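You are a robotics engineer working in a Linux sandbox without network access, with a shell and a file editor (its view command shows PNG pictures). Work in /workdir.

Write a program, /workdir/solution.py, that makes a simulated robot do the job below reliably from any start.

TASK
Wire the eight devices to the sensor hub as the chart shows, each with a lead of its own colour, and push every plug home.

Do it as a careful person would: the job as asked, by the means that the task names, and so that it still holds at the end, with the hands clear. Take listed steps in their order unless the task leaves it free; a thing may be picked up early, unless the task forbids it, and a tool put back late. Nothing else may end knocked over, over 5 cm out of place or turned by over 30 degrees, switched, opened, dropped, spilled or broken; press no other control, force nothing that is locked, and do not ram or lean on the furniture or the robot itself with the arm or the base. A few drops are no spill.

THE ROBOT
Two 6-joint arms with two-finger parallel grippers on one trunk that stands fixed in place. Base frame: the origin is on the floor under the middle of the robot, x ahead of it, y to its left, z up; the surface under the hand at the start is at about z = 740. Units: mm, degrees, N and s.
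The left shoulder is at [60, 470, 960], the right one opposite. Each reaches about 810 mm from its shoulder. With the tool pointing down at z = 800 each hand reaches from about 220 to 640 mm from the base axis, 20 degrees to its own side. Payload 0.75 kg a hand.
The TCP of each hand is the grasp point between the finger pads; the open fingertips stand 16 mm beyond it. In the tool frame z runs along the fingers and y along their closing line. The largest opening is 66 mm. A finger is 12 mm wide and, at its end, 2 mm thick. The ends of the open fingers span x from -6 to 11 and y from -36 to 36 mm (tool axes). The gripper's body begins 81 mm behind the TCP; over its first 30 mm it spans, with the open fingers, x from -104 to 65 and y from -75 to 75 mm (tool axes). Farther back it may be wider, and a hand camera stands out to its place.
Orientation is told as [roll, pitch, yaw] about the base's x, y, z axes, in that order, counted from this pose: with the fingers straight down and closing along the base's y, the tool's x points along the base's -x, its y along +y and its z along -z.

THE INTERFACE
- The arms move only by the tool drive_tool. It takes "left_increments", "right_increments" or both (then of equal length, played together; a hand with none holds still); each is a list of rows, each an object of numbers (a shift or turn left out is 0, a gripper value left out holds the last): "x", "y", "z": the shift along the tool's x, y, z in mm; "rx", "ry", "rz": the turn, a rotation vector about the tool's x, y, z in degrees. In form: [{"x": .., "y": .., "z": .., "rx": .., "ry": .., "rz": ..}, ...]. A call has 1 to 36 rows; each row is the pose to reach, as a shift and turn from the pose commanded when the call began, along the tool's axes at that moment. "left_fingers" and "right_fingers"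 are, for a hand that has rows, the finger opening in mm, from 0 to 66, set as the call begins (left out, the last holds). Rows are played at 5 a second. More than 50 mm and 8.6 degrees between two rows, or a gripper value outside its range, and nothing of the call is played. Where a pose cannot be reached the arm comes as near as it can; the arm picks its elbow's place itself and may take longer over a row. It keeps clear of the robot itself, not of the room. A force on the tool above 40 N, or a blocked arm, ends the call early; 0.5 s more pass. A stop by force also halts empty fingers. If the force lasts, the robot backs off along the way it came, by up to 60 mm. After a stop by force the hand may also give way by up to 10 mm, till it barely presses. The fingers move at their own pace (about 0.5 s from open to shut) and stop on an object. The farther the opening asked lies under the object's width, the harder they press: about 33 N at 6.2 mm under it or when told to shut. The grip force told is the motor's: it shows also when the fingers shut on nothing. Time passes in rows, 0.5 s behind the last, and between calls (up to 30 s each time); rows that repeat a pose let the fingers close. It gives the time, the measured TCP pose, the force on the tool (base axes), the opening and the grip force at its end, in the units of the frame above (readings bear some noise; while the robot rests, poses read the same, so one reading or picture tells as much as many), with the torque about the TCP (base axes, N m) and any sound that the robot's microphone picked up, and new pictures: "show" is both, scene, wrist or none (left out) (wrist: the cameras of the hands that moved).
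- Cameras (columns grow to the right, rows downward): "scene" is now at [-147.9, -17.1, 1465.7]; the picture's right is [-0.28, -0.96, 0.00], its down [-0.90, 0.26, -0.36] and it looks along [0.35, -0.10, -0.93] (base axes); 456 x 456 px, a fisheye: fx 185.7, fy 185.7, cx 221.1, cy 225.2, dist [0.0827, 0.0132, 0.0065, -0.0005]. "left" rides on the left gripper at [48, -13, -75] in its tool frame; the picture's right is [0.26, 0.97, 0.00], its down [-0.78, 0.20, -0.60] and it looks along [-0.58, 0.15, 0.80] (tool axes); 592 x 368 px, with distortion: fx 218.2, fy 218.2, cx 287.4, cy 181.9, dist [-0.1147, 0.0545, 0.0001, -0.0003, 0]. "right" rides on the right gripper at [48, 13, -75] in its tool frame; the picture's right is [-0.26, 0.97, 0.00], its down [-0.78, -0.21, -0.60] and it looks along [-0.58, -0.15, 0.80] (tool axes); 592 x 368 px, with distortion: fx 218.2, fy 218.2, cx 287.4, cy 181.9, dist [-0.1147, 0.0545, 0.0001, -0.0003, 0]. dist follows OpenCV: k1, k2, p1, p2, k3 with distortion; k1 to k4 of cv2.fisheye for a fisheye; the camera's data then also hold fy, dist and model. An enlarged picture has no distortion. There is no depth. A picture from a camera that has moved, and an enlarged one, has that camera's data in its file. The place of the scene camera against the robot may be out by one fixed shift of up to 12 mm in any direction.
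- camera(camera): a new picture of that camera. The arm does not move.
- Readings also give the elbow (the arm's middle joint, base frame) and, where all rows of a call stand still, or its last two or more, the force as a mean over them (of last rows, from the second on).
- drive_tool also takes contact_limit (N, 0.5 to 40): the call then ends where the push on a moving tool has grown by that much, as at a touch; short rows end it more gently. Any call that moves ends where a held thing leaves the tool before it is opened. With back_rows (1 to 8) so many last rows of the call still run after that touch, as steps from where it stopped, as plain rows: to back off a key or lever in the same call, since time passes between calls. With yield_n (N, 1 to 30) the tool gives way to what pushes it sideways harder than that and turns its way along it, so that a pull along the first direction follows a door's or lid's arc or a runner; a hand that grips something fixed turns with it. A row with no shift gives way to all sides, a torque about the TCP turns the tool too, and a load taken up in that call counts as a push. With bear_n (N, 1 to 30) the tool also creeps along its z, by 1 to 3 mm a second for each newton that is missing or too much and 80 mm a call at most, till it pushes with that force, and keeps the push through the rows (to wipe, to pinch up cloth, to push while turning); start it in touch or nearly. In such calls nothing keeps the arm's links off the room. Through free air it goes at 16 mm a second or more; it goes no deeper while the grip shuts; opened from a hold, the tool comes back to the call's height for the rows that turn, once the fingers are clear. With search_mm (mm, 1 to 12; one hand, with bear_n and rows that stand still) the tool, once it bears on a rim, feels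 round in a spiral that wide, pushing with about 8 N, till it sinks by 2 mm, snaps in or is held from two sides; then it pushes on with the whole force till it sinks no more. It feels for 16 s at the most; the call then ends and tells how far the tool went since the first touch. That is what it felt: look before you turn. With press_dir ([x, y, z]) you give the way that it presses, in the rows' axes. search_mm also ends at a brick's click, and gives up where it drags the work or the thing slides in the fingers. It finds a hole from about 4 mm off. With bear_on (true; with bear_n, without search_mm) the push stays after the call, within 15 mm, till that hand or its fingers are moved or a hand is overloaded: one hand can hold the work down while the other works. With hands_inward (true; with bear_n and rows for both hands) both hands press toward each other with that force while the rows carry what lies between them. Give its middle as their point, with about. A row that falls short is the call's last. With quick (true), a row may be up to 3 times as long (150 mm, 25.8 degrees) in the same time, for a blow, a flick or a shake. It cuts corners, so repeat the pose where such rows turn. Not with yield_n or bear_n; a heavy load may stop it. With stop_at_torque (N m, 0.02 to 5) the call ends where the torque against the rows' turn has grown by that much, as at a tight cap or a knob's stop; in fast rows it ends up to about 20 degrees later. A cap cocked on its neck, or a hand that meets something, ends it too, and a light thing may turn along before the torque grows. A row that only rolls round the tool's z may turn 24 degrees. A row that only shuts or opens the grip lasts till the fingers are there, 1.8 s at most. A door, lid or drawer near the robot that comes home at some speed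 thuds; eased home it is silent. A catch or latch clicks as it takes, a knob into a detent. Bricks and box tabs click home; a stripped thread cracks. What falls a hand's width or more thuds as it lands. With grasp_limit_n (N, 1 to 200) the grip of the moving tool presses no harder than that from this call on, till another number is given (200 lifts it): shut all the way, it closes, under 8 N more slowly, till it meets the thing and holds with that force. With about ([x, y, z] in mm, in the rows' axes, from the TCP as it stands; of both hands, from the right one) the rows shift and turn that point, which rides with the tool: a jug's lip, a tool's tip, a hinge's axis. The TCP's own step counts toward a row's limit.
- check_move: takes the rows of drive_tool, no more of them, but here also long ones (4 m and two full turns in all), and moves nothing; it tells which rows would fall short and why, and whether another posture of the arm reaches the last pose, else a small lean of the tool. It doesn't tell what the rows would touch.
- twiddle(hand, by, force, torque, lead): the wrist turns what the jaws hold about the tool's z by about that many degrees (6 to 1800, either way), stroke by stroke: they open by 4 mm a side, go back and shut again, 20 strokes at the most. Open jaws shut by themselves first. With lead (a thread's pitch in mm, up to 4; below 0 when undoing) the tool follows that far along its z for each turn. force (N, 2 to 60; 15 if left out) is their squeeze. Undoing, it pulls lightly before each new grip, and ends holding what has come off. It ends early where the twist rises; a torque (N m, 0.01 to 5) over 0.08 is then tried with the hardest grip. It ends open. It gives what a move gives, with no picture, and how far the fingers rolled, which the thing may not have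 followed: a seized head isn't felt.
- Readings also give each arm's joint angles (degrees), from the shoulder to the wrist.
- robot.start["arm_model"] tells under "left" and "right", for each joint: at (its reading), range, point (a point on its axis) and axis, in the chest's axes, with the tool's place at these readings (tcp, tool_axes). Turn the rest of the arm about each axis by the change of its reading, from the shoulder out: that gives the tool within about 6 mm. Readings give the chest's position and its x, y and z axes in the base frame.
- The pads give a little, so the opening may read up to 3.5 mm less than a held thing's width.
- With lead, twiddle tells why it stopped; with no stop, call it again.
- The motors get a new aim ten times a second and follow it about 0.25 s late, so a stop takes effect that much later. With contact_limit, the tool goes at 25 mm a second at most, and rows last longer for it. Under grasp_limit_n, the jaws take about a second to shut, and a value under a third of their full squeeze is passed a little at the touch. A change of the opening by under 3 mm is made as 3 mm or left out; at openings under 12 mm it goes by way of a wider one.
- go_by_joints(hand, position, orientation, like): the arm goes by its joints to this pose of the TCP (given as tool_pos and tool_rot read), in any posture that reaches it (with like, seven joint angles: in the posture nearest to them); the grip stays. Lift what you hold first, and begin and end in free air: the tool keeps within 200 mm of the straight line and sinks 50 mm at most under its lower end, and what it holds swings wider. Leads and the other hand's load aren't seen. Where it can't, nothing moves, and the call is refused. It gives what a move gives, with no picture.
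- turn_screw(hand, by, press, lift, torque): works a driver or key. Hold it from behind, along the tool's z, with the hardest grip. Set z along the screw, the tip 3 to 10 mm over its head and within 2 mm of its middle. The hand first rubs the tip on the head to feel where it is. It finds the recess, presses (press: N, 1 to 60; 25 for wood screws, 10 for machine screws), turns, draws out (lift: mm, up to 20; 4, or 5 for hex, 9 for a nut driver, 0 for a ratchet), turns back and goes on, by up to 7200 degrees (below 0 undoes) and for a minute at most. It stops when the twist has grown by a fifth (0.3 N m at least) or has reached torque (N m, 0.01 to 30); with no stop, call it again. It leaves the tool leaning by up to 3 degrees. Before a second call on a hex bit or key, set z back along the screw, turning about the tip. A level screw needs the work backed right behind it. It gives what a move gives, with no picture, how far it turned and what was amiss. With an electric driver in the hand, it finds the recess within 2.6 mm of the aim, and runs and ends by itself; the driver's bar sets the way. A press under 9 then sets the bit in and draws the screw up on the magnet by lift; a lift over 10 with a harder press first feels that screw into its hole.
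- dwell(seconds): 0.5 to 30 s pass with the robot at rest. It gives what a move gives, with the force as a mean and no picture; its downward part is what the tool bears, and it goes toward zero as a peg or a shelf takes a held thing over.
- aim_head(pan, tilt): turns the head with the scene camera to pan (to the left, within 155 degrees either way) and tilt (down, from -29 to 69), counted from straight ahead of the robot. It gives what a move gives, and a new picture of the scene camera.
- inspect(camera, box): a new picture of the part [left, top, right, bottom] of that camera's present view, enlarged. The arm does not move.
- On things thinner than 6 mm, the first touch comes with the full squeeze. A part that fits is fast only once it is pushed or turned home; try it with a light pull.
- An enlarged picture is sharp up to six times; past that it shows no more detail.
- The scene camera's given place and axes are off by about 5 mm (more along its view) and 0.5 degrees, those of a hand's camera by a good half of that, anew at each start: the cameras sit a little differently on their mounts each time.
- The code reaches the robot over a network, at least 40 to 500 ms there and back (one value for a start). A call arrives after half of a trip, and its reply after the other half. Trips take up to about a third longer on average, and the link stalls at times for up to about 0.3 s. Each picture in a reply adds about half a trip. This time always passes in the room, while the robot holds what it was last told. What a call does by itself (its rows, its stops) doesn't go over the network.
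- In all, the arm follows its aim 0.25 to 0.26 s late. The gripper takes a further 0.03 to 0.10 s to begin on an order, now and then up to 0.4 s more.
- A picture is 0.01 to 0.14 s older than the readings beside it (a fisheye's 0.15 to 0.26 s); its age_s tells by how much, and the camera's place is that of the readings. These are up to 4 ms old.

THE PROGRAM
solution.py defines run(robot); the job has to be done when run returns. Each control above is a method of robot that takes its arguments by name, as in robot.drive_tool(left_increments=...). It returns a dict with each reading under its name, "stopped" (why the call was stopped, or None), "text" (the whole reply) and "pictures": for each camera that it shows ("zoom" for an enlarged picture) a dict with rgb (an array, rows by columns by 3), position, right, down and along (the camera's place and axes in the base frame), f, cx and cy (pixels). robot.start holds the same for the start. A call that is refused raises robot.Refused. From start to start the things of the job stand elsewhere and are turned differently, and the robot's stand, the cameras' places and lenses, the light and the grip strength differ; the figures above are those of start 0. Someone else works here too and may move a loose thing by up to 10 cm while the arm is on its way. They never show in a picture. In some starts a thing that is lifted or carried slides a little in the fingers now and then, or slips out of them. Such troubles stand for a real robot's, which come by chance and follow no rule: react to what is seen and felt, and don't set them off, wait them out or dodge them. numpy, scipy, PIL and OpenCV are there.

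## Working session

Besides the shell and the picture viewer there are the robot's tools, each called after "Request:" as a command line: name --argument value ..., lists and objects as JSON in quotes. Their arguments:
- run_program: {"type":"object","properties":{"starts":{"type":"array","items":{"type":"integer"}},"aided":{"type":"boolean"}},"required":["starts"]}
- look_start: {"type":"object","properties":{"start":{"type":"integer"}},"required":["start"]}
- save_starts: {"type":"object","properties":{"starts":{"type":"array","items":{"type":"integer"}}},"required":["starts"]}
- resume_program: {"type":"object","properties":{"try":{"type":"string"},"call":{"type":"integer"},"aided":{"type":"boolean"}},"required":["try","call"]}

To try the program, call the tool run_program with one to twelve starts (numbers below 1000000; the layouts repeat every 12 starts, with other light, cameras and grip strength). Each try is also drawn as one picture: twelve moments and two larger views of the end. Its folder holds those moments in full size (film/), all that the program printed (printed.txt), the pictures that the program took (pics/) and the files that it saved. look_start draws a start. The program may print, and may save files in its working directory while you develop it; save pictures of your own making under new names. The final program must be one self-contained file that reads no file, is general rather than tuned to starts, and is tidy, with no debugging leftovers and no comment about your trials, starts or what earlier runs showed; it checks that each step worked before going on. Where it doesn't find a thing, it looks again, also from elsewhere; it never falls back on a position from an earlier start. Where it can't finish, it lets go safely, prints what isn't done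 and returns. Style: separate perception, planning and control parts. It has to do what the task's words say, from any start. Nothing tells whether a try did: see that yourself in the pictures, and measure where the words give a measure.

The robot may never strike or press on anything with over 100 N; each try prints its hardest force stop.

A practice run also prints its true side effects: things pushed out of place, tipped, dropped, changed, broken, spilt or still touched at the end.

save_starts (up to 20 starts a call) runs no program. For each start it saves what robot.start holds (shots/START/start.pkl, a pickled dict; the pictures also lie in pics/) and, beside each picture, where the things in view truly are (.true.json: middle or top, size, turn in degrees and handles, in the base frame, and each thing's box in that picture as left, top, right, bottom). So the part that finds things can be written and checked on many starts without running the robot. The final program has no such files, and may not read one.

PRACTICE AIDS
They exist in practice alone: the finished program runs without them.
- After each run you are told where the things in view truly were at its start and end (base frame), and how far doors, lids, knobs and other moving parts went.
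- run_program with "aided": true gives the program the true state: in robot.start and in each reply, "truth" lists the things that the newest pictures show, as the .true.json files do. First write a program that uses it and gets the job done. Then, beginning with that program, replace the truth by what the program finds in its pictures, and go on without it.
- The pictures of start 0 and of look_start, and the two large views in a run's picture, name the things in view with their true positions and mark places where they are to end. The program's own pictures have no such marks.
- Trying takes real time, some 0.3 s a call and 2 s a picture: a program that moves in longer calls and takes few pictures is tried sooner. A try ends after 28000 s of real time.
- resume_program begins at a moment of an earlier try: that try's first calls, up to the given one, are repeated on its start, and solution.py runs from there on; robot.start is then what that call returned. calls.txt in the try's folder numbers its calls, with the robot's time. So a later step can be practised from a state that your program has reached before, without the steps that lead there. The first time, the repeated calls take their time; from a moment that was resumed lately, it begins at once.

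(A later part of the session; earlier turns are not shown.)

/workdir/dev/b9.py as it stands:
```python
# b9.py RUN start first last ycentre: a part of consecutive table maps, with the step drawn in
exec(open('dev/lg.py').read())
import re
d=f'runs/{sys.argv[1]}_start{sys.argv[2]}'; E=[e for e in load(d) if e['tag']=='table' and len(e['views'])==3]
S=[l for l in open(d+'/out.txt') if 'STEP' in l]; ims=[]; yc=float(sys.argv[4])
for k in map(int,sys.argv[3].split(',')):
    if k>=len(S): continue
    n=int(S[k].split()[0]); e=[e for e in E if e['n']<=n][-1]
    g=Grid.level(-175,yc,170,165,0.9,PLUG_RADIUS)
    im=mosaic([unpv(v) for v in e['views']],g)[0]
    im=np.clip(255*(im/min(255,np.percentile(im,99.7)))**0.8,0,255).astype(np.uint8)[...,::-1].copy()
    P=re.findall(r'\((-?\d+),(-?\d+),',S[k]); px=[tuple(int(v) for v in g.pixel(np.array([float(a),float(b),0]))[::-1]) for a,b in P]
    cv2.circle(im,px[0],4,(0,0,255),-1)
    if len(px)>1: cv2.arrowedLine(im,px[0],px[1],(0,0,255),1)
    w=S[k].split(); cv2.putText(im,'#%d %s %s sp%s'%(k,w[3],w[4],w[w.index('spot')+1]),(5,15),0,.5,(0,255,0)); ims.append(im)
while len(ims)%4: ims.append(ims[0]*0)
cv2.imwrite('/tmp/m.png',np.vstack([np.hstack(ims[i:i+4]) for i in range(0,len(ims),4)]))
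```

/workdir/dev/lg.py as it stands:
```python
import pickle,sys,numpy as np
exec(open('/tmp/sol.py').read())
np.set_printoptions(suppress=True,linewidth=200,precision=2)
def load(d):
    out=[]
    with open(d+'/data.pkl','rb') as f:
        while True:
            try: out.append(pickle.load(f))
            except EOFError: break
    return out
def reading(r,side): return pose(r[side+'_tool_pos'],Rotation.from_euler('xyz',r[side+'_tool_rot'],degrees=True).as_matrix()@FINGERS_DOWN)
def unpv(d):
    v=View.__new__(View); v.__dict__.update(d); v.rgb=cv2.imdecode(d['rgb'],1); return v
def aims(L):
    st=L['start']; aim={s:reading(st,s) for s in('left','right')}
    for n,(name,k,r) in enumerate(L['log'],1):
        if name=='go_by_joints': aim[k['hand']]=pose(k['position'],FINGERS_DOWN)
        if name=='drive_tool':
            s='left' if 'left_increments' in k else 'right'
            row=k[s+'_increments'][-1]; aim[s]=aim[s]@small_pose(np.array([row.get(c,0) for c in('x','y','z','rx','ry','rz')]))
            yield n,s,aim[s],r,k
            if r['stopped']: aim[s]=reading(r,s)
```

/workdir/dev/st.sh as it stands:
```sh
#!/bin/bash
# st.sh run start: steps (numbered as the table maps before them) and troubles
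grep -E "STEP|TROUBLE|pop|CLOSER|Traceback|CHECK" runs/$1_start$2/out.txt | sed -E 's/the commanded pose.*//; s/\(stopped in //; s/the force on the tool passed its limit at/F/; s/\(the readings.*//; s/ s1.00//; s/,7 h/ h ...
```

```bash
cd /workdir; sed -n 292,303p src/30_plan.py; cat src/40_control.py
```

```text
                yield self._dragging(lead, table, back, way * max(astray[0], 0) * (tangled or in_way))
        for (plug, _), lane in sorted(zip(open_ends(lead), lanes), key=lambda entry: -way * entry[1]):
            leeway = self.LANE_LEEWAY if in_way else 25 if tangled and not outwards else np.inf
            if plug.score and way * (lane - plug.centre[1]) > leeway and self._may('lay', lead):
                step = self._laying(lead, plug, lane, Clutter(table, self.leads, plug),
                                    lambda y: np.minimum(intrusion(y, links), 30) / 5)
                yield step and way * (step.place.centre[1] - plug.centre[1]) > 9 and step

    def _uncrossing(self, lead, table):
        """Lifts the plug of the upper strand over the other one; the lower would twist the two together."""
        plug = table.upper_plug(lead)
        if plug is None:
# ======================================================================================
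# Control: the arms and the head
# ======================================================================================

def between(start, goal, pace, turn_pace=7.0):
    """Poses on the straight way from start to goal, ending with the goal."""
    change = difference(goal, start)
    count = max(1, math.ceil(np.linalg.norm(change[:3]) / pace), math.ceil(np.linalg.norm(change[3:]) / turn_pace))
    return [pose(start[:3, 3] + change[:3] * k / count, turn(change[3:] * k / count) @ start[:3, :3])
            for k in range(1, count + 1)]


class Joints:
    """Commands that make up for the sag, the friction and the softness of an arm's joints."""
    SAG = np.array([0, 0.7, 0.25, 0, 0, 0])
    FRICTION = np.array([0.23, 0.15, 0.07, 0, 0, 0])
    LOADED_FRICTION = np.array([0, 0.55, 0.55, 0, 0, 0])
    STIFFNESS = np.array([1.2, 4.6, 4.5, 1.0, 2.3, 0.6])

    def __init__(self, kinematics):
        self.kinematics = kinematics
        self.trim, self.sense, self.last = np.zeros(6), np.zeros(6), None

    def slacken(self, joints):
        """Takes it that the arm rests here, with no joint pulling either way."""
        self.sense, self.last = np.zeros(6), joints + self.trim

    def follow(self, joints):
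        """Notes which way each joint turns to get here."""
        motion = joints + self.trim - self.last
        turning = np.abs(motion) > 0.02
        self.sense = np.where(turning, np.sign(motion), self.sense)
        self.last = self.last + motion * turning

    def strive(self, joints, way):
        """Takes it that each joint pulls as it does when the tool moves this way."""
        self.sense = np.sign(np.linalg.solve(self.kinematics.jacobian(joints), np.r_[way, 0, 0, 0]))

    def command(self, joints, force=np.zeros(3), point=np.zeros(3)):
        """The pose to command for these joint angles and for a force on a point, in the base frame."""
        loads = self.kinematics.loads(joints)
        _, points, axes = self.kinematics.chain(joints)
        torques = (np.cross(point - points, force) * axes).sum(1) / 1000
        friction = self.FRICTION + self.LOADED_FRICTION * np.abs(loads)
        return self.kinematics.forward(joints + self.trim - self.SAG * loads + self.sense * friction + torques / self.STIFFNESS)

    def learn(self, joints, miss):
        """Trims the first three joints by most of what the tool missed its goal by."""
        error = np.linalg.solve(self.kinematics.jacobian(joints)[:3, :3], miss)
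        self.trim[:3] = np.clip(self.trim[:3] + 0.7 * np.clip(error, -0.8, 0.8), -1.5, 1.5)


class Arm:
    """One arm with its gripper and camera, moved by true poses in the rack frame."""
    LONGEST_LEAD, FULL_SQUEEZE = 84.0, 200.0

    def __init__(self, robot, side):
        start = robot.start
        self.robot, self.side, self.sign = robot, side, 1 if side == 'left' else -1
        self.kinematics = Kinematics(start['arm_model'][side], pose(start['chest position'], np.transpose(start['chest axes'])))
        self._read(start)
        self.motors = Joints(self.kinematics)
        self.motors.slacken(self.joints)
        self.aim, self.aim_known, self.snapped = self.reading, False, False
        self.wide_view = View(start['pictures'][side])
        self.calibration = Calibration(self.kinematics, np.eye(4), inverse(self.reading) @ self.wide_view.pose)
        self.rest = pose((200, 470 * self.sign, 1000), FINGERS_DOWN)

    def _read(self, reply):
        rotation = Rotation.from_euler('xyz', reply[f'{self.side}_tool_rot'], degrees=True).as_matrix()
        self.reading = pose(reply[f'{self.side}_tool_pos'], rotation @ FINGERS_DOWN)
        told = np.array(reply[f'{self.side}_joint angles'], float)[self.kinematics.used]
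        exact = self.kinematics.solve(self.reading, told)
        self.joints = told if exact is None or np.abs(exact - told).max() > 3 else exact
        self.width = reply[f'{self.side}_gripper_width']
        self.force = np.array(reply[f'{self.side}_ft_force'])

    @property
    def tool(self):
        return self.calibration.tool(self.joints)

    def _call(self, control, **arguments):
        try:
            reply = control(**arguments)
        except self.robot.Refused as refusal:
            raise Trouble(f'the {self.side} arm refused a move ({refusal})') from refusal
        self._read(reply)
        return reply

    def _drive(self, aims, fingers=None, squeeze=FULL_SQUEEZE):
        options = {} if fingers is None else {f'{self.side}_fingers': float(fingers), 'grasp_limit_n': squeeze}
        for first in range(0, len(aims), 36):
            part = aims[first:first + 36]
            rows = [dict(zip(('x', 'y', 'z', 'rx', 'ry', 'rz'), difference(inverse(self.aim) @ aim, np.eye(4)).tolist()))
                    for aim in part]
            reply = self._call(self.robot.drive_tool, **{f'{self.side}_increments': rows}, **options)
            self.snapped |= 'snap' in reply['text']
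            self.aim, options = part[-1], {}
            if reply['stopped']:
                self.aim, self.aim_known = self.reading, False
                self.motors.slacken(self.joints)
                raise Trouble(f'the {self.side} arm was stopped ({reply["stopped"]})')

    def _joints_at(self, tool, near):
        joints = self.calibration.joints(tool, near)
        if joints is None or (joints < self.kinematics.limits[:, 0]).any() or (joints > self.kinematics.limits[:, 1]).any():
            raise Trouble(f'the {self.side} arm cannot reach a pose')
        self.motors.follow(joints)
        return joints

    def move(self, *goals, pace=40.0, fingers=None, hold=1, learn=False):
        """Goes through the goals in straight lines; gives the shift by which it missed the last.

        A move that is to learn from that miss has to end gently and in free air.
        """
        joints, tool, aims = self.joints, self.tool, [self.aim]
        for goal in goals:
            for waypoint in between(tool, goal, 30.0, 10.0):
                joints = self._joints_at(waypoint, joints)
            aims += between(aims[-1], self.motors.command(joints), pace)
            tool = goal
        self._drive(aims[1:] + aims[-1:] * hold, fingers)
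        miss = tool[:3, 3] - self.tool[:3, 3]
        if learn:
            self.motors.learn(joints, miss @ self.calibration.base[:3, :3])
        return miss

    def press(self, steps, point):
        """Plays (pose, force) steps: a point of the tool frame pushes into the rack with that force.

        The shoulder's upright joint is soft, and a command too far ahead of the tool counts as
        a blocked arm. Where that threatens, a side force takes some of the load off this joint.
        """
        to_base, aims = inverse(self.calibration.base), [self.aim]
        for tool, force in steps:
            joints = self._joints_at(tool, self.joints)
            self.motors.strive(joints, to_base[:3, 0])
            for side in np.arange(0, 14, 0.5):
                aim = self.motors.command(joints, to_base[:3, :3] @ (force, -self.sign * side, 0), apply(to_base @ tool, point))
                if np.linalg.norm(aim[:3, 3] - self.kinematics.forward(joints)[:3, 3]) < self.LONGEST_LEAD:
                    break
            aims += between(aims[-1], aim, 40.0)
        self._drive(aims[1:] + aims[-1:])

    def relax(self):
        """Stays where it is without pushing any way."""
        self.motors.slacken(self.joints)
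        aims = between(self.aim, self.motors.command(self.joints), 20.0, 3.0)
        self._drive(aims + aims[-1:])

    def set_fingers(self, width, squeeze=FULL_SQUEEZE):
        self._drive([self.aim] * 3, width, squeeze)

    def park(self):
        """Goes to rest beside the table, out of the head camera's way."""
        with contextlib.suppress(Trouble):
            self._drive(between(self.aim, self.rest, 45.0, 8.0))
        if not self.aim_known or np.linalg.norm(self.reading[:3, 3] - self.rest[:3, 3]) > 40:
            self._call(self.robot.go_by_joints, hand=self.side, position=self.rest[:3, 3].tolist(), orientation=[0, 0, 0],
                       like=np.insert(self.kinematics.solve(self.rest, self.kinematics.home), 2, 0.0).tolist())
        self.aim, self.aim_known = self.rest, True
        self.motors.slacken(self.joints)

    def picture(self):
        """The whole picture of the hand's camera, as the readings place it."""
        return View(self.robot.camera(camera=self.side)['pictures'][self.side])

    def look(self, points, margin):
        """An enlarged view of these points of the rack frame."""
        wide = copy.copy(self.wide_view)
        wide.pose = self.tool @ self.calibration.mount
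        return self.calibration.place(enlarge(self.robot, self.side, wide, points, margin), self.joints)


def enlarge(robot, camera, wide, points, margin):
    """An enlarged picture of what a camera's wide view shows of the points."""
    pixels, size = wide.project(points).reshape(-1, 2), np.array(wide.rgb.shape[1::-1])
    low, high = np.clip(pixels.min(0) - margin, 0, size - 20), np.clip(pixels.max(0) + margin, 20, size)
    return View(robot.inspect(camera=camera, box=[int(v) for v in (*low, *high)])['pictures']['zoom'])


class Head:
    """The head camera, which keeps its aim once it has found the rack."""
    AIMS = ((0, 50), (0, 42), (15, 50), (-15, 50), (0, 58))

    def __init__(self, robot):
        self.robot, self.wide, self.frame = robot, None, None

    def look(self, points, margin=4):
        return enlarge(self.robot, 'scene', self.wide.moved(self.frame), points, margin).moved(self.frame)

    def find_rack(self, pan, tilt):
        """Aims the head and fixes the rack frame; gives the Face and the links of the chart."""
        self.wide = View(self.robot.aim_head(pan=pan, tilt=tilt)['pictures']['scene'])
        rough = find_hub(enlarge(self.robot, 'scene', self.wide, [(450, 350, 740), (680, -350, 840), (680, 350, 840)], 4))
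        if rough is None:
            raise Trouble('the hub is not in view')
        self.frame = inverse(rough)
        views = [self.look([(0, y + dy, z) for dy in (-165, 165) for z in (20, 110)]) for y in (290, -290, 0)]
        views = [view.moved(rough) for view in views]
        self.frame = fit_head(views, rough)
        if self.frame is None:
            raise Trouble('the sockets are not in view')
        views = [view.moved(self.frame) for view in views]
        chart = [self.look([(CHART_X, y + dy, z) for dy in (-160, 160) for z in (160, 310)]) for y in (150, -150)]
        return Face(views), read_chart(chart + views)

    def base(self):
        """The robot's base frame in the rack frame, roughly."""
        rack = inverse(self.frame)
        return inverse(pose((*rack[:2, 3], TABLE_Z), turn(turn_vector(rack[:3, :3]) * Z)))

    def table(self):
        """A new map of the table, with the row of sockets."""
        return TableMap([self.look([(x, y + dy, z) for x, z in ((-325, 0), (0, 56)) for dy in (-175, 175)], 1)
                         for y in (345, -345, 0)])


# ======================================================================================
# Control: handling the plugs
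# ======================================================================================

class Hand:
    """What one arm does with plugs."""
    CARRY_Z, RELEASE_Z = 78.0, 18.0
    LIGHT_SQUEEZE = 5.0
    SIGHTING_POSES = ((-110, 380, 120, 0, 22, 0), (-75, 240, 100, -25, 25, 0), (-55, 170, 90, 0, 25, 0),
                      (-130, 60, 90, -15, 28, 0), (-65, 10, 100, 0, 25, 33), (-100, 150, 160, 0, 25, 20),
                      (-115, 230, 90, 20, 22, 0), (-60, 340, 95, 0, 22, 0))
    ENTRY = ((0, 0), (2.5, 0), (2.5, 0), (2.5, 0), (3, 3), (4, 6), (5, 9))
    PUSHES = ((14, 0), (17.5, 0), (20, 0), (22.5, 0), (25, 0), (23, 2), (23, 4), (26, 1), (27, 0))
    FIRM_PUSHES = (6, 12, 17, 21)

    def __init__(self, arm):
        self.arm, self.held, self.grip, self.sideways = arm, None, None, []

    def calibrate(self, face, base):
        """Looks at the rack from several poses to learn where the hand truly is."""
        arm, sign = self.arm, self.arm.sign
        arm.calibration = calibration = Calibration(arm.kinematics, base, arm.calibration.given_mount)
        for x, y, z, heading, lean, roll in self.SIGHTING_POSES:
            tool = pose((x, sign * y, z), tool_rotation(sign * heading, lean, -sign * roll))
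            while calibration.posture(tool)[0] > 565:
                tool = shifted(tool, 10 * sign * Y)
            arm.move(tool, hold=2)
            view = arm.picture()
            matches = face.match(calibration.place(view, arm.joints))
            if matches:
                calibration.sights.append((view, arm.joints, *matches))
                calibration.fit()
        arm.park()
        if len(calibration.sights) < 4:
            raise Trouble(f'the {arm.side} hand does not see the rack')

    def overview(self, y):
        """A map of a part of the table from the hand's camera."""
        views = []
        for x, z, lean, near, far in ((-272, 215, 0, -325, -175), (-186, 230, 15, -185, 0)):
            self.arm.move(pose((x, y, z), tool_rotation(0, lean)), hold=2)
            views.append(self.arm.look([(x, y + dy, 0) for x in (near, far) for dy in (-150, 150)], 0))
        self.arm.park()
        return TableMap(views)

    def holds(self):
        """Whether the fingers are shut on the plug, or on its cable if that is what they took."""
        return self.held is not None and (11.5 if self.grip.overhang < 1 else 1.0) < self.arm.width < 16.5

    def _look_at(self, plug, margin, *others):
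        ends = plug.at(np.array([-31.0, 30.0]))
        return self.arm.look([*(ends + 8 * Y), *(ends - 8 * Y), *others], margin)

    def approach(self, plug, grip, table, colour):
        """Goes above a plug on the table and measures it from there. One that is fetched by its cable may be hidden."""
        tool, self.grip = grip.on(plug), grip
        self.arm.move(backed(tool, 110), backed(tool, 70), backed(tool, 58), fingers=OPENING, hold=2, learn=True)
        seen = grip.overhang < 60 and locate(self._look_at(plug, 20), table, plug, colour)
        if seen:
            was_propped = plug.propped
            plug.centre, plug.axis = seen.centre, seen.axis if grip.overhang < PLUG_HALF else plug.axis
            if plug.propped and not was_propped:
                raise Propped('a plug rests on its tip')
        elif grip.overhang < 1:
            raise NoPlug('a plug is not where it was seen')

    def take(self, plug):
        """Takes hold of the plug that was approached.

        A cable is held so lightly that a wired one, if caught with it, slips before its plug comes out.
        """
        arm, tool = self.arm, self.grip.on(plug)
        arm.move(backed(tool, 30), backed(tool, 20), learn=True)
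        self._touch_down(tool, (12, 8, 4, 0) if plug.propped else (12, 8, 4, 0, -2, -4))
        held = plug.moved(inverse(arm.tool))
        self._shut(Plug(held.centre * (1, 0, 1), unit(held.axis * (1, 0, 1))))
        if arm.width < 11.5:
            arm.set_fingers(0, self.LIGHT_SQUEEZE)

    def lift(self, plug):
        """Lifts the plug that was taken, after drawing it out from under whatever covers it."""
        tool = self.grip.on(plug)
        if self.grip.draw:
            plug.centre = plug.centre + self.grip.pull(plug)
            self.arm.move(shifted(tool, 6 * Z), shifted(self.grip.on(plug), 6 * Z), pace=8)
            tool = self.grip.on(plug)
        self.arm.move(backed(tool, 15), self._above(tool), pace=20)

    def drag(self, place, height):
        """Drags the cable that was taken at this height over the table and lets go."""
        start, goal = shifted(self.arm.tool, height * Z), shifted(self.grip.on(place), height * Z)
        self.arm.move(start, shifted(goal, (start[0, 3] - goal[0, 3]) * X), goal, pace=15)
        self.let_go()

    def take_seated(self, socket, grip):
        """Takes hold of a plug that sits in a socket, but not all the way."""
        self.grip = grip
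        tool = holding(grip.held(), socket_point(socket) + 0.7 * SEAT_DEPTH * X, grip.socket_roll)
        self.arm.move(backed(tool, 110), backed(tool, 45), backed(tool, 30), fingers=OPENING, hold=2, learn=True)
        self.arm.move(backed(tool, 20), backed(tool, 12), pace=10, learn=True)
        self.arm.move(tool, pace=10)
        self._shut(grip.held())

    def push(self):
        """Pushes the plug that was taken in its socket home and lets go."""
        for force in self.FIRM_PUSHES:
            self._push(force)
        self.let_go()

    def draw_out(self):
        """Pulls the plug that was taken in its socket straight out."""
        self.arm.move(shifted(self.arm.tool, -30 * X), pace=10)

    def _touch_down(self, tool, heights):
        """Lowers the open fingers in short steps till they touch, which must not be well above this pose."""
        arm, idle = self.arm, self.arm.force[2]
        for height in heights:
            arm.move(backed(tool, height))
            if arm.force[2] > idle + 3.5:
                break
        if arm.tool[2, 3] > tool[2, 3] + 4.5:
            raise Trouble('the fingers landed on something')
        if arm.force[2] > idle + 8:
            arm.move(shifted(arm.tool, 0.3 * Z))

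    def _shut(self, held):
        self.held = held
        self.arm.set_fingers(0)
        if not self.holds():
            raise (Trouble if self.grip.overhang > 1 or self.arm.width > 1 else NoPlug)('the fingers missed a plug')

    def _above(self, tool):
        """The pose at carrying height that lies back along the fingers from a pose at the table."""
        return backed(tool, (self.CARRY_Z + self.grip.overhang / 2 - PLUG_RADIUS) / -tool[2, 2])

    def _tip(self):
        return apply(self.arm.tool, self.held.at(PLUG_HALF))

    def _carry(self, *goals):
        """Draws the lifted plug clear of the rack and takes it through the goals; gives the miss at the last."""
        clear = shifted(self.arm.tool, min(-55 - self._tip()[0], 0) * X)
        miss = self.arm.move(clear, *goals, pace=25, hold=2, learn=True)
        if not self.holds():
            raise Trouble('a plug slipped out of the fingers')
        return np.linalg.norm(miss)

    def _sight(self, socket):
        """Measures the held plug anew; gives the hole's offset as the hand sees it.

        A plug can slide and tip between the fingers, but sideways it sits where the others did.
        """
        tool, leeway = self.arm.tool, 0.5 if len(self.sideways) > 1 else 1.0
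        self.held.centre[1], self.held.axis[1] = np.median(self.sideways or [(0, 0)], 0)
        guess = self.held.moved(tool)
        view = self._look_at(guess, 5, socket_point(socket) + 10 * Z)
        near, far = (fit_plug(view, guess, np.cross(guess.axis, tool[:3, 1]), spread)
                     for spread in ((2, leeway, 1.2, 1, 2), (6, leeway, 3, 1, 7)))
        seen = far if far.score > near.score + 0.03 else near
        if seen.score > 0.45:
            self.held = seen.moved(inverse(tool))
        if seen.score > 0.62:
            self.sideways.append((self.held.centre[1], self.held.axis[1]))
        hole = find_hole(view, socket, self.held.moved(tool))
        return np.zeros(2) if hole is None else hole

    def _holds_well(self, seated):
        """Whether the plug sits so in the fingers that the hand can get to the pose that seats it."""
        meant = self.grip.held()
        return (self.holds() and abs((self.held.centre - meant.centre) @ meant.axis) < 7 and lean_for(self.held) < self.grip.lean + 10
                and np.isfinite(strain(self.arm, seated, 590)) and not hits_rack(seated, -3))

    def seat(self, socket):
        """Brings the held plug to the socket, finds the hole, pushes the plug home and lets go."""
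        arm, search = self.arm, HoleSearch()

        def at(depth, offset=(0, 0)):
            return holding(self.held, socket_point(socket) + (depth, *offset), self.grip.socket_roll)

        if self._carry(at(-55, (0, self.CARRY_Z - SOCKET_Z)), at(-34, (0, 4)), at(-24), at(-16)) > 8:
            raise Trouble('a cable holds the hand back')
        for _ in range(5):
            hole = self._sight(socket)
            aim = hole + search.best()
            if not self._holds_well(at(SEAT_DEPTH)):
                raise Trouble('a plug has shifted in the fingers')
            for depth in (-9, -5, -2.5):
                if np.abs(arm.move(at(depth, aim), learn=True)[1:]).max() < 0.5 and depth > -9:
                    break
            arm.press([(at(depth, aim), force) for depth, force in self.ENTRY], self.held.at(PLUG_HALF))
            entry = self._tip() - socket_point(socket)
            entered = self._push_home()
            arm.relax()
            if arm.snapped:
                return self.let_go()
            if not entered:
                search.missed(entry[1:] - hole)
            arm.move(at(-22, aim), at(-15, aim), learn=True)
        raise Trouble('a plug does not go into its socket')

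    def _push_home(self):
        """Pushes ever harder, at last with some rocking, till the plug is heard to snap in.

        Tells whether it had entered the hole at all.
        """
        arm, force = self.arm, self.ENTRY[-1][1]
        for wanted, rocking in self.PUSHES:
            depth = self._tip()[0]
            if arm.snapped or depth > SEAT_DEPTH + 6:
                break
            if depth < np.interp(wanted, (14, 20), (3.0, 5.7)):
                return False
            force = min(wanted, force + 35 - np.linalg.norm(arm.force))
            self._push(force, rocking)
        return True

    def _push(self, force, rocking=0.0):
        tool = holding(self.held, self._tip() + X, self.grip.socket_roll, rocking)
        self.arm.press([(tool, force)] * 2, self.held.at(PLUG_HALF))

    def let_go(self):
        """Opens the fingers a little and draws them away. A stop by force halts the fingers, too."""
        arm, self.held = self.arm, None
        for _ in range(5):
            with contextlib.suppress(Trouble):
                arm.relax()
            with contextlib.suppress(Trouble):
                arm.set_fingers(OPENING)
            if arm.width > OPENING - 3:
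                break
        arm.move(backed(arm.tool, 20), backed(arm.tool, 70), pace=20)

    def lay(self, place):
        """Brings the held plug down and lets go, with the fingers still above whatever lies there.

        A plug that dangles is trailed backwards as it comes down.
        """
        tool, trail = self.grip.on(place), 0.3 * self.grip.overhang * place.axis
        self._carry(shifted(self._above(tool), trail), shifted(tool, 35 * Z + trail / 2), shifted(tool, self.RELEASE_Z * Z))
        self.let_go()

    def abandon(self, place):
        """Ends a step that went wrong: a plug that is still in the fingers goes back to this place, if one is given."""
        with contextlib.suppress(Trouble):
            if place and self.holds() and not self.arm.snapped:
                self.arm.relax()
                return self.lay(place)
        with contextlib.suppress(Trouble):
            self.let_go()
```

```bash
cd /workdir; python dev/b9.py 028 70 0,1,2,3,7,12,18,24,28,29,30,31,32,34,35,37 300
```

```text
(no output)
```

View /tmp/m.png

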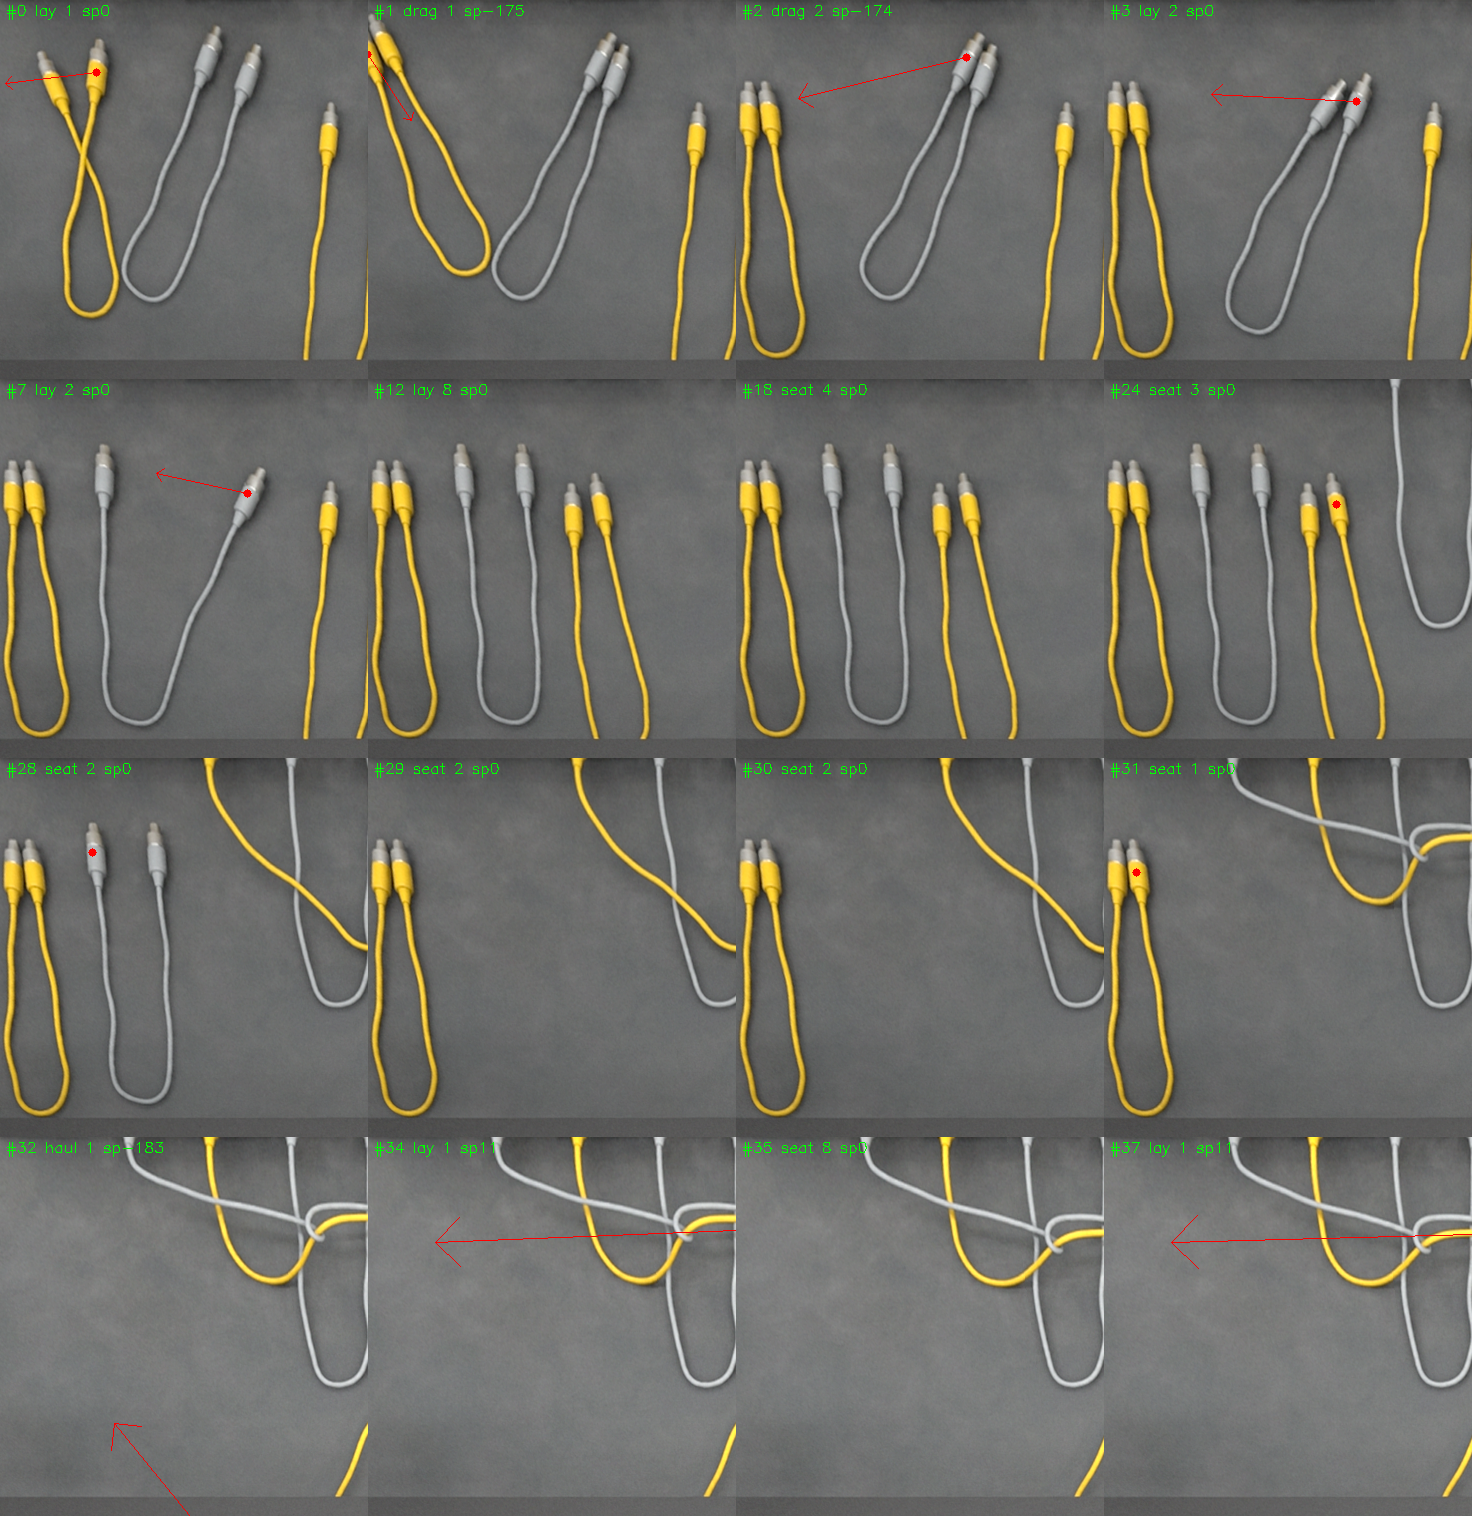

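```bash
cd /workdir; cat dev/lg.py | head -40; cat dev/b4.py; ls runs/028_start70/film runs/028_start70 | head -40; tail -40 runs/028_start70/out.txt | cut -c1-220
```

```text
import pickle,sys,numpy as np
exec(open('/tmp/sol.py').read())
np.set_printoptions(suppress=True,linewidth=200,precision=2)
def load(d):
    out=[]
    with open(d+'/data.pkl','rb') as f:
        while True:
            try: out.append(pickle.load(f))
            except EOFError: break
    return out
def reading(r,side): return pose(r[side+'_tool_pos'],Rotation.from_euler('xyz',r[side+'_tool_rot'],degrees=True).as_matrix()@FINGERS_DOWN)
def unpv(d):
    v=View.__new__(View); v.__dict__.update(d); v.rgb=cv2.imdecode(d['rgb'],1); return v
def aims(L):
    st=L['start']; aim={s:reading(st,s) for s in('left','right')}
    for n,(name,k,r) in enumerate(L['log'],1):
        if name=='go_by_joints': aim[k['hand']]=pose(k['position'],FINGERS_DOWN)
        if name=='drive_tool':
            s='left' if 'left_increments' in k else 'right'
            row=k[s+'_increments'][-1]; aim[s]=aim[s]@small_pose(np.array([row.get(c,0) for c in('x','y','z','rx','ry','rz')]))
            yield n,s,aim[s],r,k
            if r['stopped']: aim[s]=reading(r,s)
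exec(open('dev/lg.py').read())
import sys
def topview(views,step=1.25):
    g=Grid.level(-135,0,165,480,step,PLUG_RADIUS); f=Grid(g.point(-.25,-.25),g.down/2,g.right/2,2*np.array(g.shape))
    im=cv2.resize(mosaic(views,f)[0],g.shape[::-1],interpolation=cv2.INTER_AREA)
    return g,np.clip(255*(im/min(255,np.percentile(im,99.7)))**0.8,0,255).astype(np.uint8)[...,::-1].copy()
if __name__=='__main__':
    E=[e for e in load(sys.argv[1]) if e['tag']=='table']
    ims=[]
    for k in map(int,sys.argv[2].split(',')):
        if k>=len(E): continue
        g,im=topview([unpv(v) for v in E[k]['views']]); cv2.putText(im,'%d call %d'%(k,E[k]['n']),(5,255),0,.5,(0,255,0)); ims.append(im)
    if len(ims)%2: ims.append(ims[0]*0)
    cv2.imwrite('/tmp/m.png',np.vstack([np.hstack(ims[i:i+2]) for i in range(0,len(ims),2)])); print(len(E))
runs/028_start70:
calls.txt
data.pkl
film
film.png
out.txt
pics
printed.txt
solution.py

runs/028_start70/film:
00_0s.png
01_49s.png
02_114s.png
03_211s.png
04_340s.png
05_547s.png
06_809s.png
07_997s.png
08_1235s.png
09_1609s.png
10_1982s.png
11_2355s.png
1352 2252s leads 1:[90] (-421,246,7 h139 s0.00) ?
1352 2252s OUT [(54.0, np.float64(2.0))]
1352 2252s STEP push 5 left [54] -> 54.0 spot 0 draw 0 lean 25 roll 0/-23 hazard 0.0 cost 0.9
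1353 2265s     move [-39.94  69.03  77.41] miss [-0.83  0.75  0.65] F [-8.5  8.4  2.9] trim [-0.16 -0.56 -0.2 ] j4 25
1354 2266s     move [-32.33  62.66  62.39] miss [ 0.65 -2.61  1.11] F [-9.4  7.9  2.6] trim [-0.07 -0.42 -0.55] j4 25
1355 2268s     move [-27.26  58.41  52.38] miss [ 0.68 -0.32 -0.65] F [-10.    7.6   3.6] trim [-0.07 -0.42 -0.55] j4 24
1357 2270s     press 6 tip [ 8.17 53.97 42.88] F [-16.8  10.2   5.4] lead 35
1358 2271s     press 12 tip [ 8.54 54.07 42.83] F [-17.8   3.6   6.2] lead 61
1359 2272s     press 17 tip [ 8.64 54.2  42.88] F [-26.3   4.1   3.2] lead 82
1360 2274s     press 21 tip [ 8.64 54.19 42.87] F [-27.    6.3   3. ] lead 84
1363 2279s     move [-54.43  82.91 112.46] miss [-1.41 -1.1  -2.13] F [ 9.3 -9.  -5.4] trim [-0.07 -0.42 -0.55] j4 27
1367 2282s leads 1:[90] (-421,246,7 h139 s0.00) ?
1367 2282s CLOSER 246.3326644552874
1368 2288s     move [-272.    246.33  215.  ] miss [-2.55 -1.57 -0.03] F [-4.   7.1 -2.1] trim [-0.07 -0.42 -0.55] j4 67
1370 2289s     move [-186.    246.33  230.  ] miss [-0.85  0.56 -4.04] F [-5.9  5.1 -1.2] trim [-0.07 -0.42 -0.55] j4 61
1372 2292s leads 1:[90] (-421,246,7 h139 s0.00) ?
1372 2292s CLOSER 247.5
1373 2297s     move [-272.   247.5  215. ] miss [-0.82  0.16 -4.46] F [-4.5  6.2 -1.2] trim [-0.07 -0.42 -0.55] j4 68
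1375 2299s     move [-186.   247.5  230. ] miss [-1.07  0.64 -5.74] F [-1.2  2.1 -0.5] trim [-0.07 -0.42 -0.55] j4 61
1377 2301s leads 1:[90] (-421,246,7 h139 s0.00) ?
1380 2301s leads 1:[90] (-405,265,7 h129 s0.00) ?
1380 2301s CLOSER 264.8897503158795
1381 2312s     move [-272.    264.89  215.  ] miss [-2.08 -1.88 -4.82] F [-4.   6.5 -1. ] trim [-0.07 -0.42 -0.55] j4 68
1383 2314s     move [-186.    264.89  230.  ] miss [-1.21  1.06 -2.11] F [-5.4  4.  -0.9] trim [-0.07 -0.42 -0.55] j4 60
1385 2316s leads 1:[90] (-405,265,7 h129 s0.00) ?
1385 2316s CLOSER 247.5
1386 2322s     move [-272.   247.5  215. ] miss [-1.12 -1.36 -5.26] F [-4.6  6.3 -1.3] trim [-0.07 -0.42 -0.55] j4 68
1388 2324s     move [-186.   247.5  230. ] miss [ 0.14  2.67 -1.83] F [-5.1  4.  -0.4] trim [-0.07 -0.42 -0.55] j4 60
1390 2326s leads 1:[90] (-405,265,7 h129 s0.00) ?
1393 2326s leads 1:[90] (-442,220,7 h152 s0.00) ?
1393 2326s CLOSER 220.48819618741123
1394 2337s     move [-272.    220.49  215.  ] miss [-1.16  1.2  -6.27] F [-4.8  7.2 -0.7] trim [-0.07 -0.42 -0.55] j4 69
1396 2339s     move [-186.    220.49  230.  ] miss [-1.35  1.96 -3.21] F [-5.5  6.6 -1.8] trim [-0.07 -0.42 -0.55] j4 62
1398 2341s leads 1:[90] (-442,220,7 h152 s0.00) ?
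1398 2341s CLOSER 247.5
1399 2347s     move [-272.   247.5  215. ] miss [-0.42  1.97 -2.46] F [-4.4  6.3 -1.8] trim [-0.07 -0.42 -0.55] j4 68
1401 2348s     move [-186.   247.5  230. ] miss [-0.87 -1.19 -3.55] F [-6.3  5.3 -2.2] trim [-0.07 -0.42 -0.55] j4 61
1403 2351s leads 1:[90] (-442,220,7 h152 s0.00) ?
1406 2351s leads 1:[90] (-435,233,7 h147 s0.00) ?
1406 2351s END
```

```bash
cd /workdir; bash dev/st.sh 028 71 | head -110 | cut -c1-150
```

```text
#0 48 lay 1 L(-86,454 h40 s0.90) -> (-60,368 h6) l26 r0/0 hz 0.0 c2.3
#1 66 lay 1 L(-72,376 h19 s0.87) -> (-90,412 h31) l18 r0/0 hz 0.0 c0.6
#2 84 lay 2 L(-64,334 h19 s0.86) -> (-70,228 h-16) l26 r0/0 hz 0.0 c1.9
#3 102 drag 2 L(-142,299 h0 s0.80) -> (-142,367 h-0) spot -144 draw 0 l0 r0/0 hz 0.0 c2.0
#4 120 lay 2 L(-152,318 h-13 s0.75) -> (-150,368 h5) l10 r0/0 hz 0.0 c0.5
#5 138 drag 2 L(-150,370 h9 s0.82) -> (-150,390 h11) spot -135 draw 0 l0 r0/0 hz 0.0 c2.5
#6 156 lay 2 L(-153,352 h-10 s0.77) -> (-150,368 h4) l10 r0/0 hz 0.0 c0.6
#7 174 drag 2 L(-153,370 h9 s0.82) -> (-153,375 h4) spot -135 draw 0 l0 r0/0 hz 0.0 c2.5
#8 191 lay 2 L(-156,348 h-9 s0.80) -> (-150,368 h4) l10 r0/0 hz 0.0 c0.7
#9 210 lay 2 L(-160,269 h-11 s0.84) -> (-150,340 h5) l10 r0/0 hz 0.0 c3.3
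#10 228 drag 3 L(-68,164 h-20 s0.90) -> (-91,284 h0) spot -175 draw 0 l0 r0/0 hz 0.0 c0.0
#11 245 lay 3 L(-106,178 h-30 s0.79) -> (-80,280 h2) l18 r0/0 hz 0.1 c0.8
#12 263 lay 3 L(-99,161 h-21 s0.89) -> (-80,236 h0) l18 r0/0 hz 0.0 c0.9
#13 282 drag 8 R(-44,-400 h10 s0.85) -> (-96,-472 h-4) spot -175 draw 0 l0 r0/0 hz 0.0 c0.0
#14 300 lay 8 R(-94,-418 h9 s0.77) -> (-90,-452 h-1) l10 r0/0 hz 0.6 c1.0
#15 319 drag 7 R(-64,-290 h22 s0.81) -> (-90,-370 h-2) spot -175 draw 0 l0 r0/0 hz 0.0 c0.0
#16 335 lay 7 R(-94,-283 h21 s0.72) -> (-80,-368 h-2) l18 r0/0 hz 0.8 c1.8
#17 352 lay 7 R(-80,-270 h12 s0.76) -> (-70,-324 h-2) l18 r0/0 hz 0.0 c1.0
#18 370 lay 6 R(-94,-158 h-20 s0.90) -> (-80,-44 h12) l10 r0/0 hz 0.0 c4.8
#19 389 unhook 4 L(-111,56 h-11 s0.85) -> (-110,76 h-2) l18 r0/0 hz 0.0 c0.4
#20 407 unhook 4 L(-112,12 h-10 s0.85) -> (-110,40 h-2) l26 r0/0 hz 0.0 c1.1
#21 426 unhook 5 R(-135,-38 h21 s0.86) -> (-90,8 h31) l18 r0/0 hz 0.0 c2.8
#22 445 unhook 6 R(-30,-60 h9 s0.75) -> (-60,-36 h12) l18 r0/0 hz 0.0 c3.6
#23 464 unhook 6 R(-39,-118 h1 s0.83) -> (-60,-156 h-4) l26 r0/0 hz 0.0 c3.7
#24 483 unhook 6 R(-28,-115 h-0 s0.80) -> (-60,-168 h-10) l26 r0/0 hz 0.0 c4.4
#25 502 unhook 6 R(-30,-152 h-18 s0.75) -> (-60,-72 h13) spot -9 draw 0 l26 r0/0 hz 0.0 c7.2
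#26 521 drag 6 R(-26,-66 h0 s0.74) -> (-97,-279 h-5) spot -175 draw 0 l0 r0/0 hz 0.0 c0.0
#27 538 drag 6 R(-106,-198 h30 s0.86) -> (-100,-242 h21) spot -174 draw 0 l0 r0/0 hz 0.0 c0.0
#28 556 lay 2 L(-153,370 h3 s0.73) -> (-90,320 h-7) l10 r0/0 hz 0.0 c2.8
#29 574 lay 6 R(-104,-210 h22 s0.81) -> (-80,-280 h-1) l18 r0/0 hz 0.0 c1.1
#30 594 unhook 7 R(-70,-362 h-8 s0.80) -> (-60,-376 h-7) spot -9 draw 0 l18 r0/0 hz 0.0 c3.4
#31 613 drag 7 R(-60,-374 h0 s0.83) -> (-105,-378 h-1) spot -175 draw 0 l0 r0/0 hz 0.0 c0.0
#32 629 unhook 7 R(-98,-330 h-0 s0.82) -> (-90,-344 h-4) l10 r0/0 hz 0.0 c0.8
#33 647 lay 6 R(-123,-148 h30 s0.88) -> (-90,-240 h4) l10 r0/0 hz 0.0 c0.6
#34 667 lay 6 R(-70,-259 h10 s0.86) -> (-70,-280 h8) l18 r0/0 hz 0.0 c1.2
#35 685 drag 5 R(-100,5 h22 s0.77) -> (-103,6 h14) spot -175 draw 0 l0 r0/0 hz 0.0 c0.0
#36 702 lay 6 R(-99,-214 h9 s0.80) -> (-80,-236 h9) l18 r0/0 hz 0.0 c1.2
#37 720 lay 5 R(-152,-229 h-51 s0.67) -> (-100,-92 h-0) l18 r0/0 hz 0.3 c0.5
#38 738 lay 1 R(-24,-50 h30 s0.82) -> (-110,124 h50) l34 r0/0 hz 0.0 c44.6
#39 757 drag 1 L(-111,122 h71 s0.81) -> (-122,521 h21) spot -165 draw 0 l0 r-8/0 hz 0.0 c6.4
#40 776 unhook 3 L(-81,336 h10 s0.90) -> (-100,376 h32) l18 r0/0 hz 0.0 c0.4
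#41 794 unhook 1 L(-180,242 h-52 s0.72) -> (-90,340 h-12) spot 11 draw 0 l10 r8/0 hz 0.0 c4.6
#42 812 drag 1 L(-126,503 h29 s0.80) -> (-111,454 h-2) spot -175 draw 0 l0 r0/0 hz 0.0 c0.0
#43 830 unhook 2 L(-134,263 h-21 s0.82) -> (-110,252 h-26) l0 r0/0 hz 0.0 c1.5
#44 848 unhook 1 L(-106,358 h-2 s0.84) -> (-90,304 h-20) l10 r0/0 hz 0.0 c19.3
#45 866 unhook 1 L(-88,308 h-19 s0.79) -> (-80,360 h2) l18 r0/0 hz 0.6 c2.3
#46 884 unhook 2 L(-108,270 h-13 s0.80) -> (-100,256 h-21) l10 r0/0 hz 0.0 c0.7
#47 902 unhook 2 L(-100,258 h-20 s0.83) -> (-130,192 h-38) l10 r0/0 hz 0.0 c0.3
#48 922 unhook 2 L(-130,197 h-40 s0.81) -> (-140,184 h-40) l10 r0/0 hz 0.0 c0.2
#49 941 unhook 4 L(-150,300 h20 s0.76) -> (-120,236 h3) spot -43 draw 0 l10 r0/0 hz 0.0 c3.0
#50 960 drag 1 L(-111,490 h31 s0.84) -> (-107,463 h-0) spot -175 draw 0 l0 r0/0 hz 0.0 c0.0
#51 978 lay 1 L(-105,358 h-3 s0.78) -> (-110,456 h18) l10 r0/0 hz 0.0 c4.8
#52 996 drag 4 L(-118,240 h-0 s0.84) -> (-120,92 h-25) spot -173 draw 0 l0 r0/0 hz 0.0 c0.0
#53 1013 unhook 4 L(-170,257 h59 s0.81) -> (-140,204 h19) l10 r0/0 hz 0.0 c0.5
#54 1031 lay 4 L(-138,209 h20 s0.86) -> (-120,140 h-1) l10 r0/0 hz 0.0 c0.4
#55 1051 lay 4 L(-165,292 h31 s0.80) -> (-130,180 h1) l10 r0/0 hz 0.0 c0.3
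#56 1071 unhook 1 L(-105,467 h39 s0.84) -> (-90,272 h-24) l10 r0/0 hz 0.0 c1.1
#57 1089 lay 1 L(-90,276 h-22 s0.85) -> (-80,380 h10) l10 r0/0 hz 0.0 c3.5
#58 1108 lay 1 L(-82,380 h11 s0.84) -> (-60,400 h13) l26 r0/0 hz 0.0 c3.8
#59 1127 drag 4 L(-122,148 h-10 s0.84) -> (-124,105 h-16) spot -166 draw 0 l0 r0/0 hz 0.0 c0.5
#60 1143 drag 3 L(-124,400 h41 s0.78) -> (-88,272 h8) spot -175 draw 0 l0 r0/0 hz 0.0 c0.0
#61 1160 drag 3 L(-150,378 h60 s0.70) -> (-118,316 h39) spot -165 draw 0 l0 r0/0 hz 0.0 c0.5
#62 1177 lay 3 L(-164,368 h67 s0.64) -> (-110,240 h2) spot -91 draw 0 l10 r0/0 hz 0.0 c3.5
#63 1195 unhook 3 L(-130,192 h-41 s0.75) -> (-120,216 h-20) l10 r0/0 hz 0.0 c0.1
#64 1213 unhook 3 L(-120,232 h-32 s0.81) -> (-130,200 h-26) l10 r0/0 hz 0.0 c0.6
#65 1231 unhook 3 L(-128,216 h-41 s0.87) -> (-130,200 h-25) l10 r0/0 hz 0.0 c0.6
#66 1249 lay 3 L(-122,215 h-40 s0.86) -> (-100,452 h40) l10 r0/0 hz 0.0 c2.6
#67 1267 lay 3 L(-111,434 h31 s0.66) -> (-110,256 h-13) l10 r0/0 hz 0.7 c7.1
#68 1285 lay 3 L(-108,257 h-39 s0.85) -> (-170,480 h50) l10 r0/0 hz 0.0 c1.5
#69 1303 seat 4 L(-117,164 h-2 s0.70) -> 195.0 l25 r0/0 hz 0.0 c0.0
#70 1329 seat 4 L(-54,122 h-11 s0.80) -> 126.0 l25 r0/-8 hz 0.0 c0.1
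     1355 CLOSER 0.5
     1360 CLOSER -70.5
     1368 CLOSER -238.0
     1373 CLOSER -195.5
#71 1381 seat 3 L(-134,442 h48 s0.74) -> -18.0 l28 r0/-35 hz 2.8 c6.7
#72 1408 seat 3 L(-147,353 h71 s0.66) -> 265.0 l25 r0/0 hz 3.3 c3.3
#73 1435 lay 6 L(-66,330 h70 s0.87) -> (-120,-64 h-50) l26 r-8/0 hz 0.0 c35.3
#74 1454 drag 6 L(-124,-22 h-70 s0.86) -> (-130,41 h13) spot -118 draw 0 l10 r0/0 hz 1.1 c3.6
     1463 TROUBLE the fingers missed a plug
     1470 CLOSER 126.5
     1475 CLOSER -70.5
#75 1483 seat 7 R(-88,-344 h-8 s0.76) -> -54.0 l22 r0/8 hz 2.1 c2.9
#76 1508 seat 7 R(-54,-340 h-52 s0.77) -> -335.0 l25 r8/0 hz 0.0 c1.8
#77 1537 drag 5 L(-92,262 h51 s0.83) -> (-137,-67 h1) spot -159 draw 0 l10 r0/0 hz 0.0 c2.7
     1547 TROUBLE the left arm was stopped row 19 (left hand): the arm was blocked; 
#78 1555 push 4 left [195] -> 195.0 l25 r0/0 hz 0.0 c0.0
#79 1570 drag 5 L(-286,-46 h-132 s0.76) -> (-162,-54 h17) spot -135 draw 0 l10 r-8/0 hz 0.3 c11.0
     1580 TROUBLE the left arm cannot reach a pose
#80 1587 lay 6 R(-219,227 h119 s0.81) -> (-80,-264 h-50) spot -138 draw 170 l34 r-8/0 hz 12.0 c30.2
     1594 TROUBLE the fingers landed on something
     1601 CLOSER 263.0
     1606 CLOSER 176.5
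#81 1614 seat 8 R(-87,-402 h1 s0.80) -> -90.0 l16 r0/8 hz 0.0 c1.2
#82 1640 seat 8 R(-62,-402 h-61 s0.88) -> -405.0 l22 r8/0 hz 0.0 c1.8
#83 1669 seat 5 L(-166,246 h82 s0.77) -> 54.0 l25 r0/-23 hz 0.0 c1.0
#84 1695 lay 5 L(-284,-19 h-140 s0.77) -> (-190,-64 h-50) l26 r0/0 hz 0.0 c19.9
#85 1714 seat 5 R(-214,-76 h-82 s0.75) -> -195.0 l25 r0/0 hz 0.0 c0.0
#86 1741 lay 6 R(-50,208 h79 s0.59) -> (-80,-264 h-50) spot -91 draw 122 l34 r-8/0 hz 6.4 c22.6
     1750 TROUBLE the fingers missed a plug
     1757 CLOSER -325.0
     1762 CLOSER 176.5
     1770 CLOSER 380.0
     1775 CLOSER 247.5
#87 1783 lay 6 R(-201,125 h138 s0.82) -> (-80,-264 h-50) spot -72 draw 82 l10 r-8/0 hz 4.0 c18.3
     1792 TROUBLE the fingers missed a plug
#88 1799 seat 6 R(-72,125 h79 s0.57) -> -265.0 spot 0 draw 34 l36 r-8/0 hz 10.1 c18.1
     1801 TROUBLE a plug is not where it was seen
#89 1808 lay 6 R(-72,125 h79 s0.49) -> (-80,-264 h-50) spot -107 draw 142 l18 r0/0 hz 8.0 c18.3
#90 1828 seat 6 R(-154,110 h122 s0.82) -> -126.0 spot 0 draw 26 l28 r-8/0 hz 2.1 c8.5
```

```bash
cd /workdir; python dev/b9.py 028 71 0,1,2,3,4,5,6,7,8,9,10,28,29,39,40,41 330; cp /tmp/m.png /tmp/m1.png; python dev/b9.py 028 71 18,19,20,21,22,23,24,25,26,27,33,35,36,37,38,39 -90; cp /tmp/m.png /tmp/m2.png
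```

```text
(no output)
```

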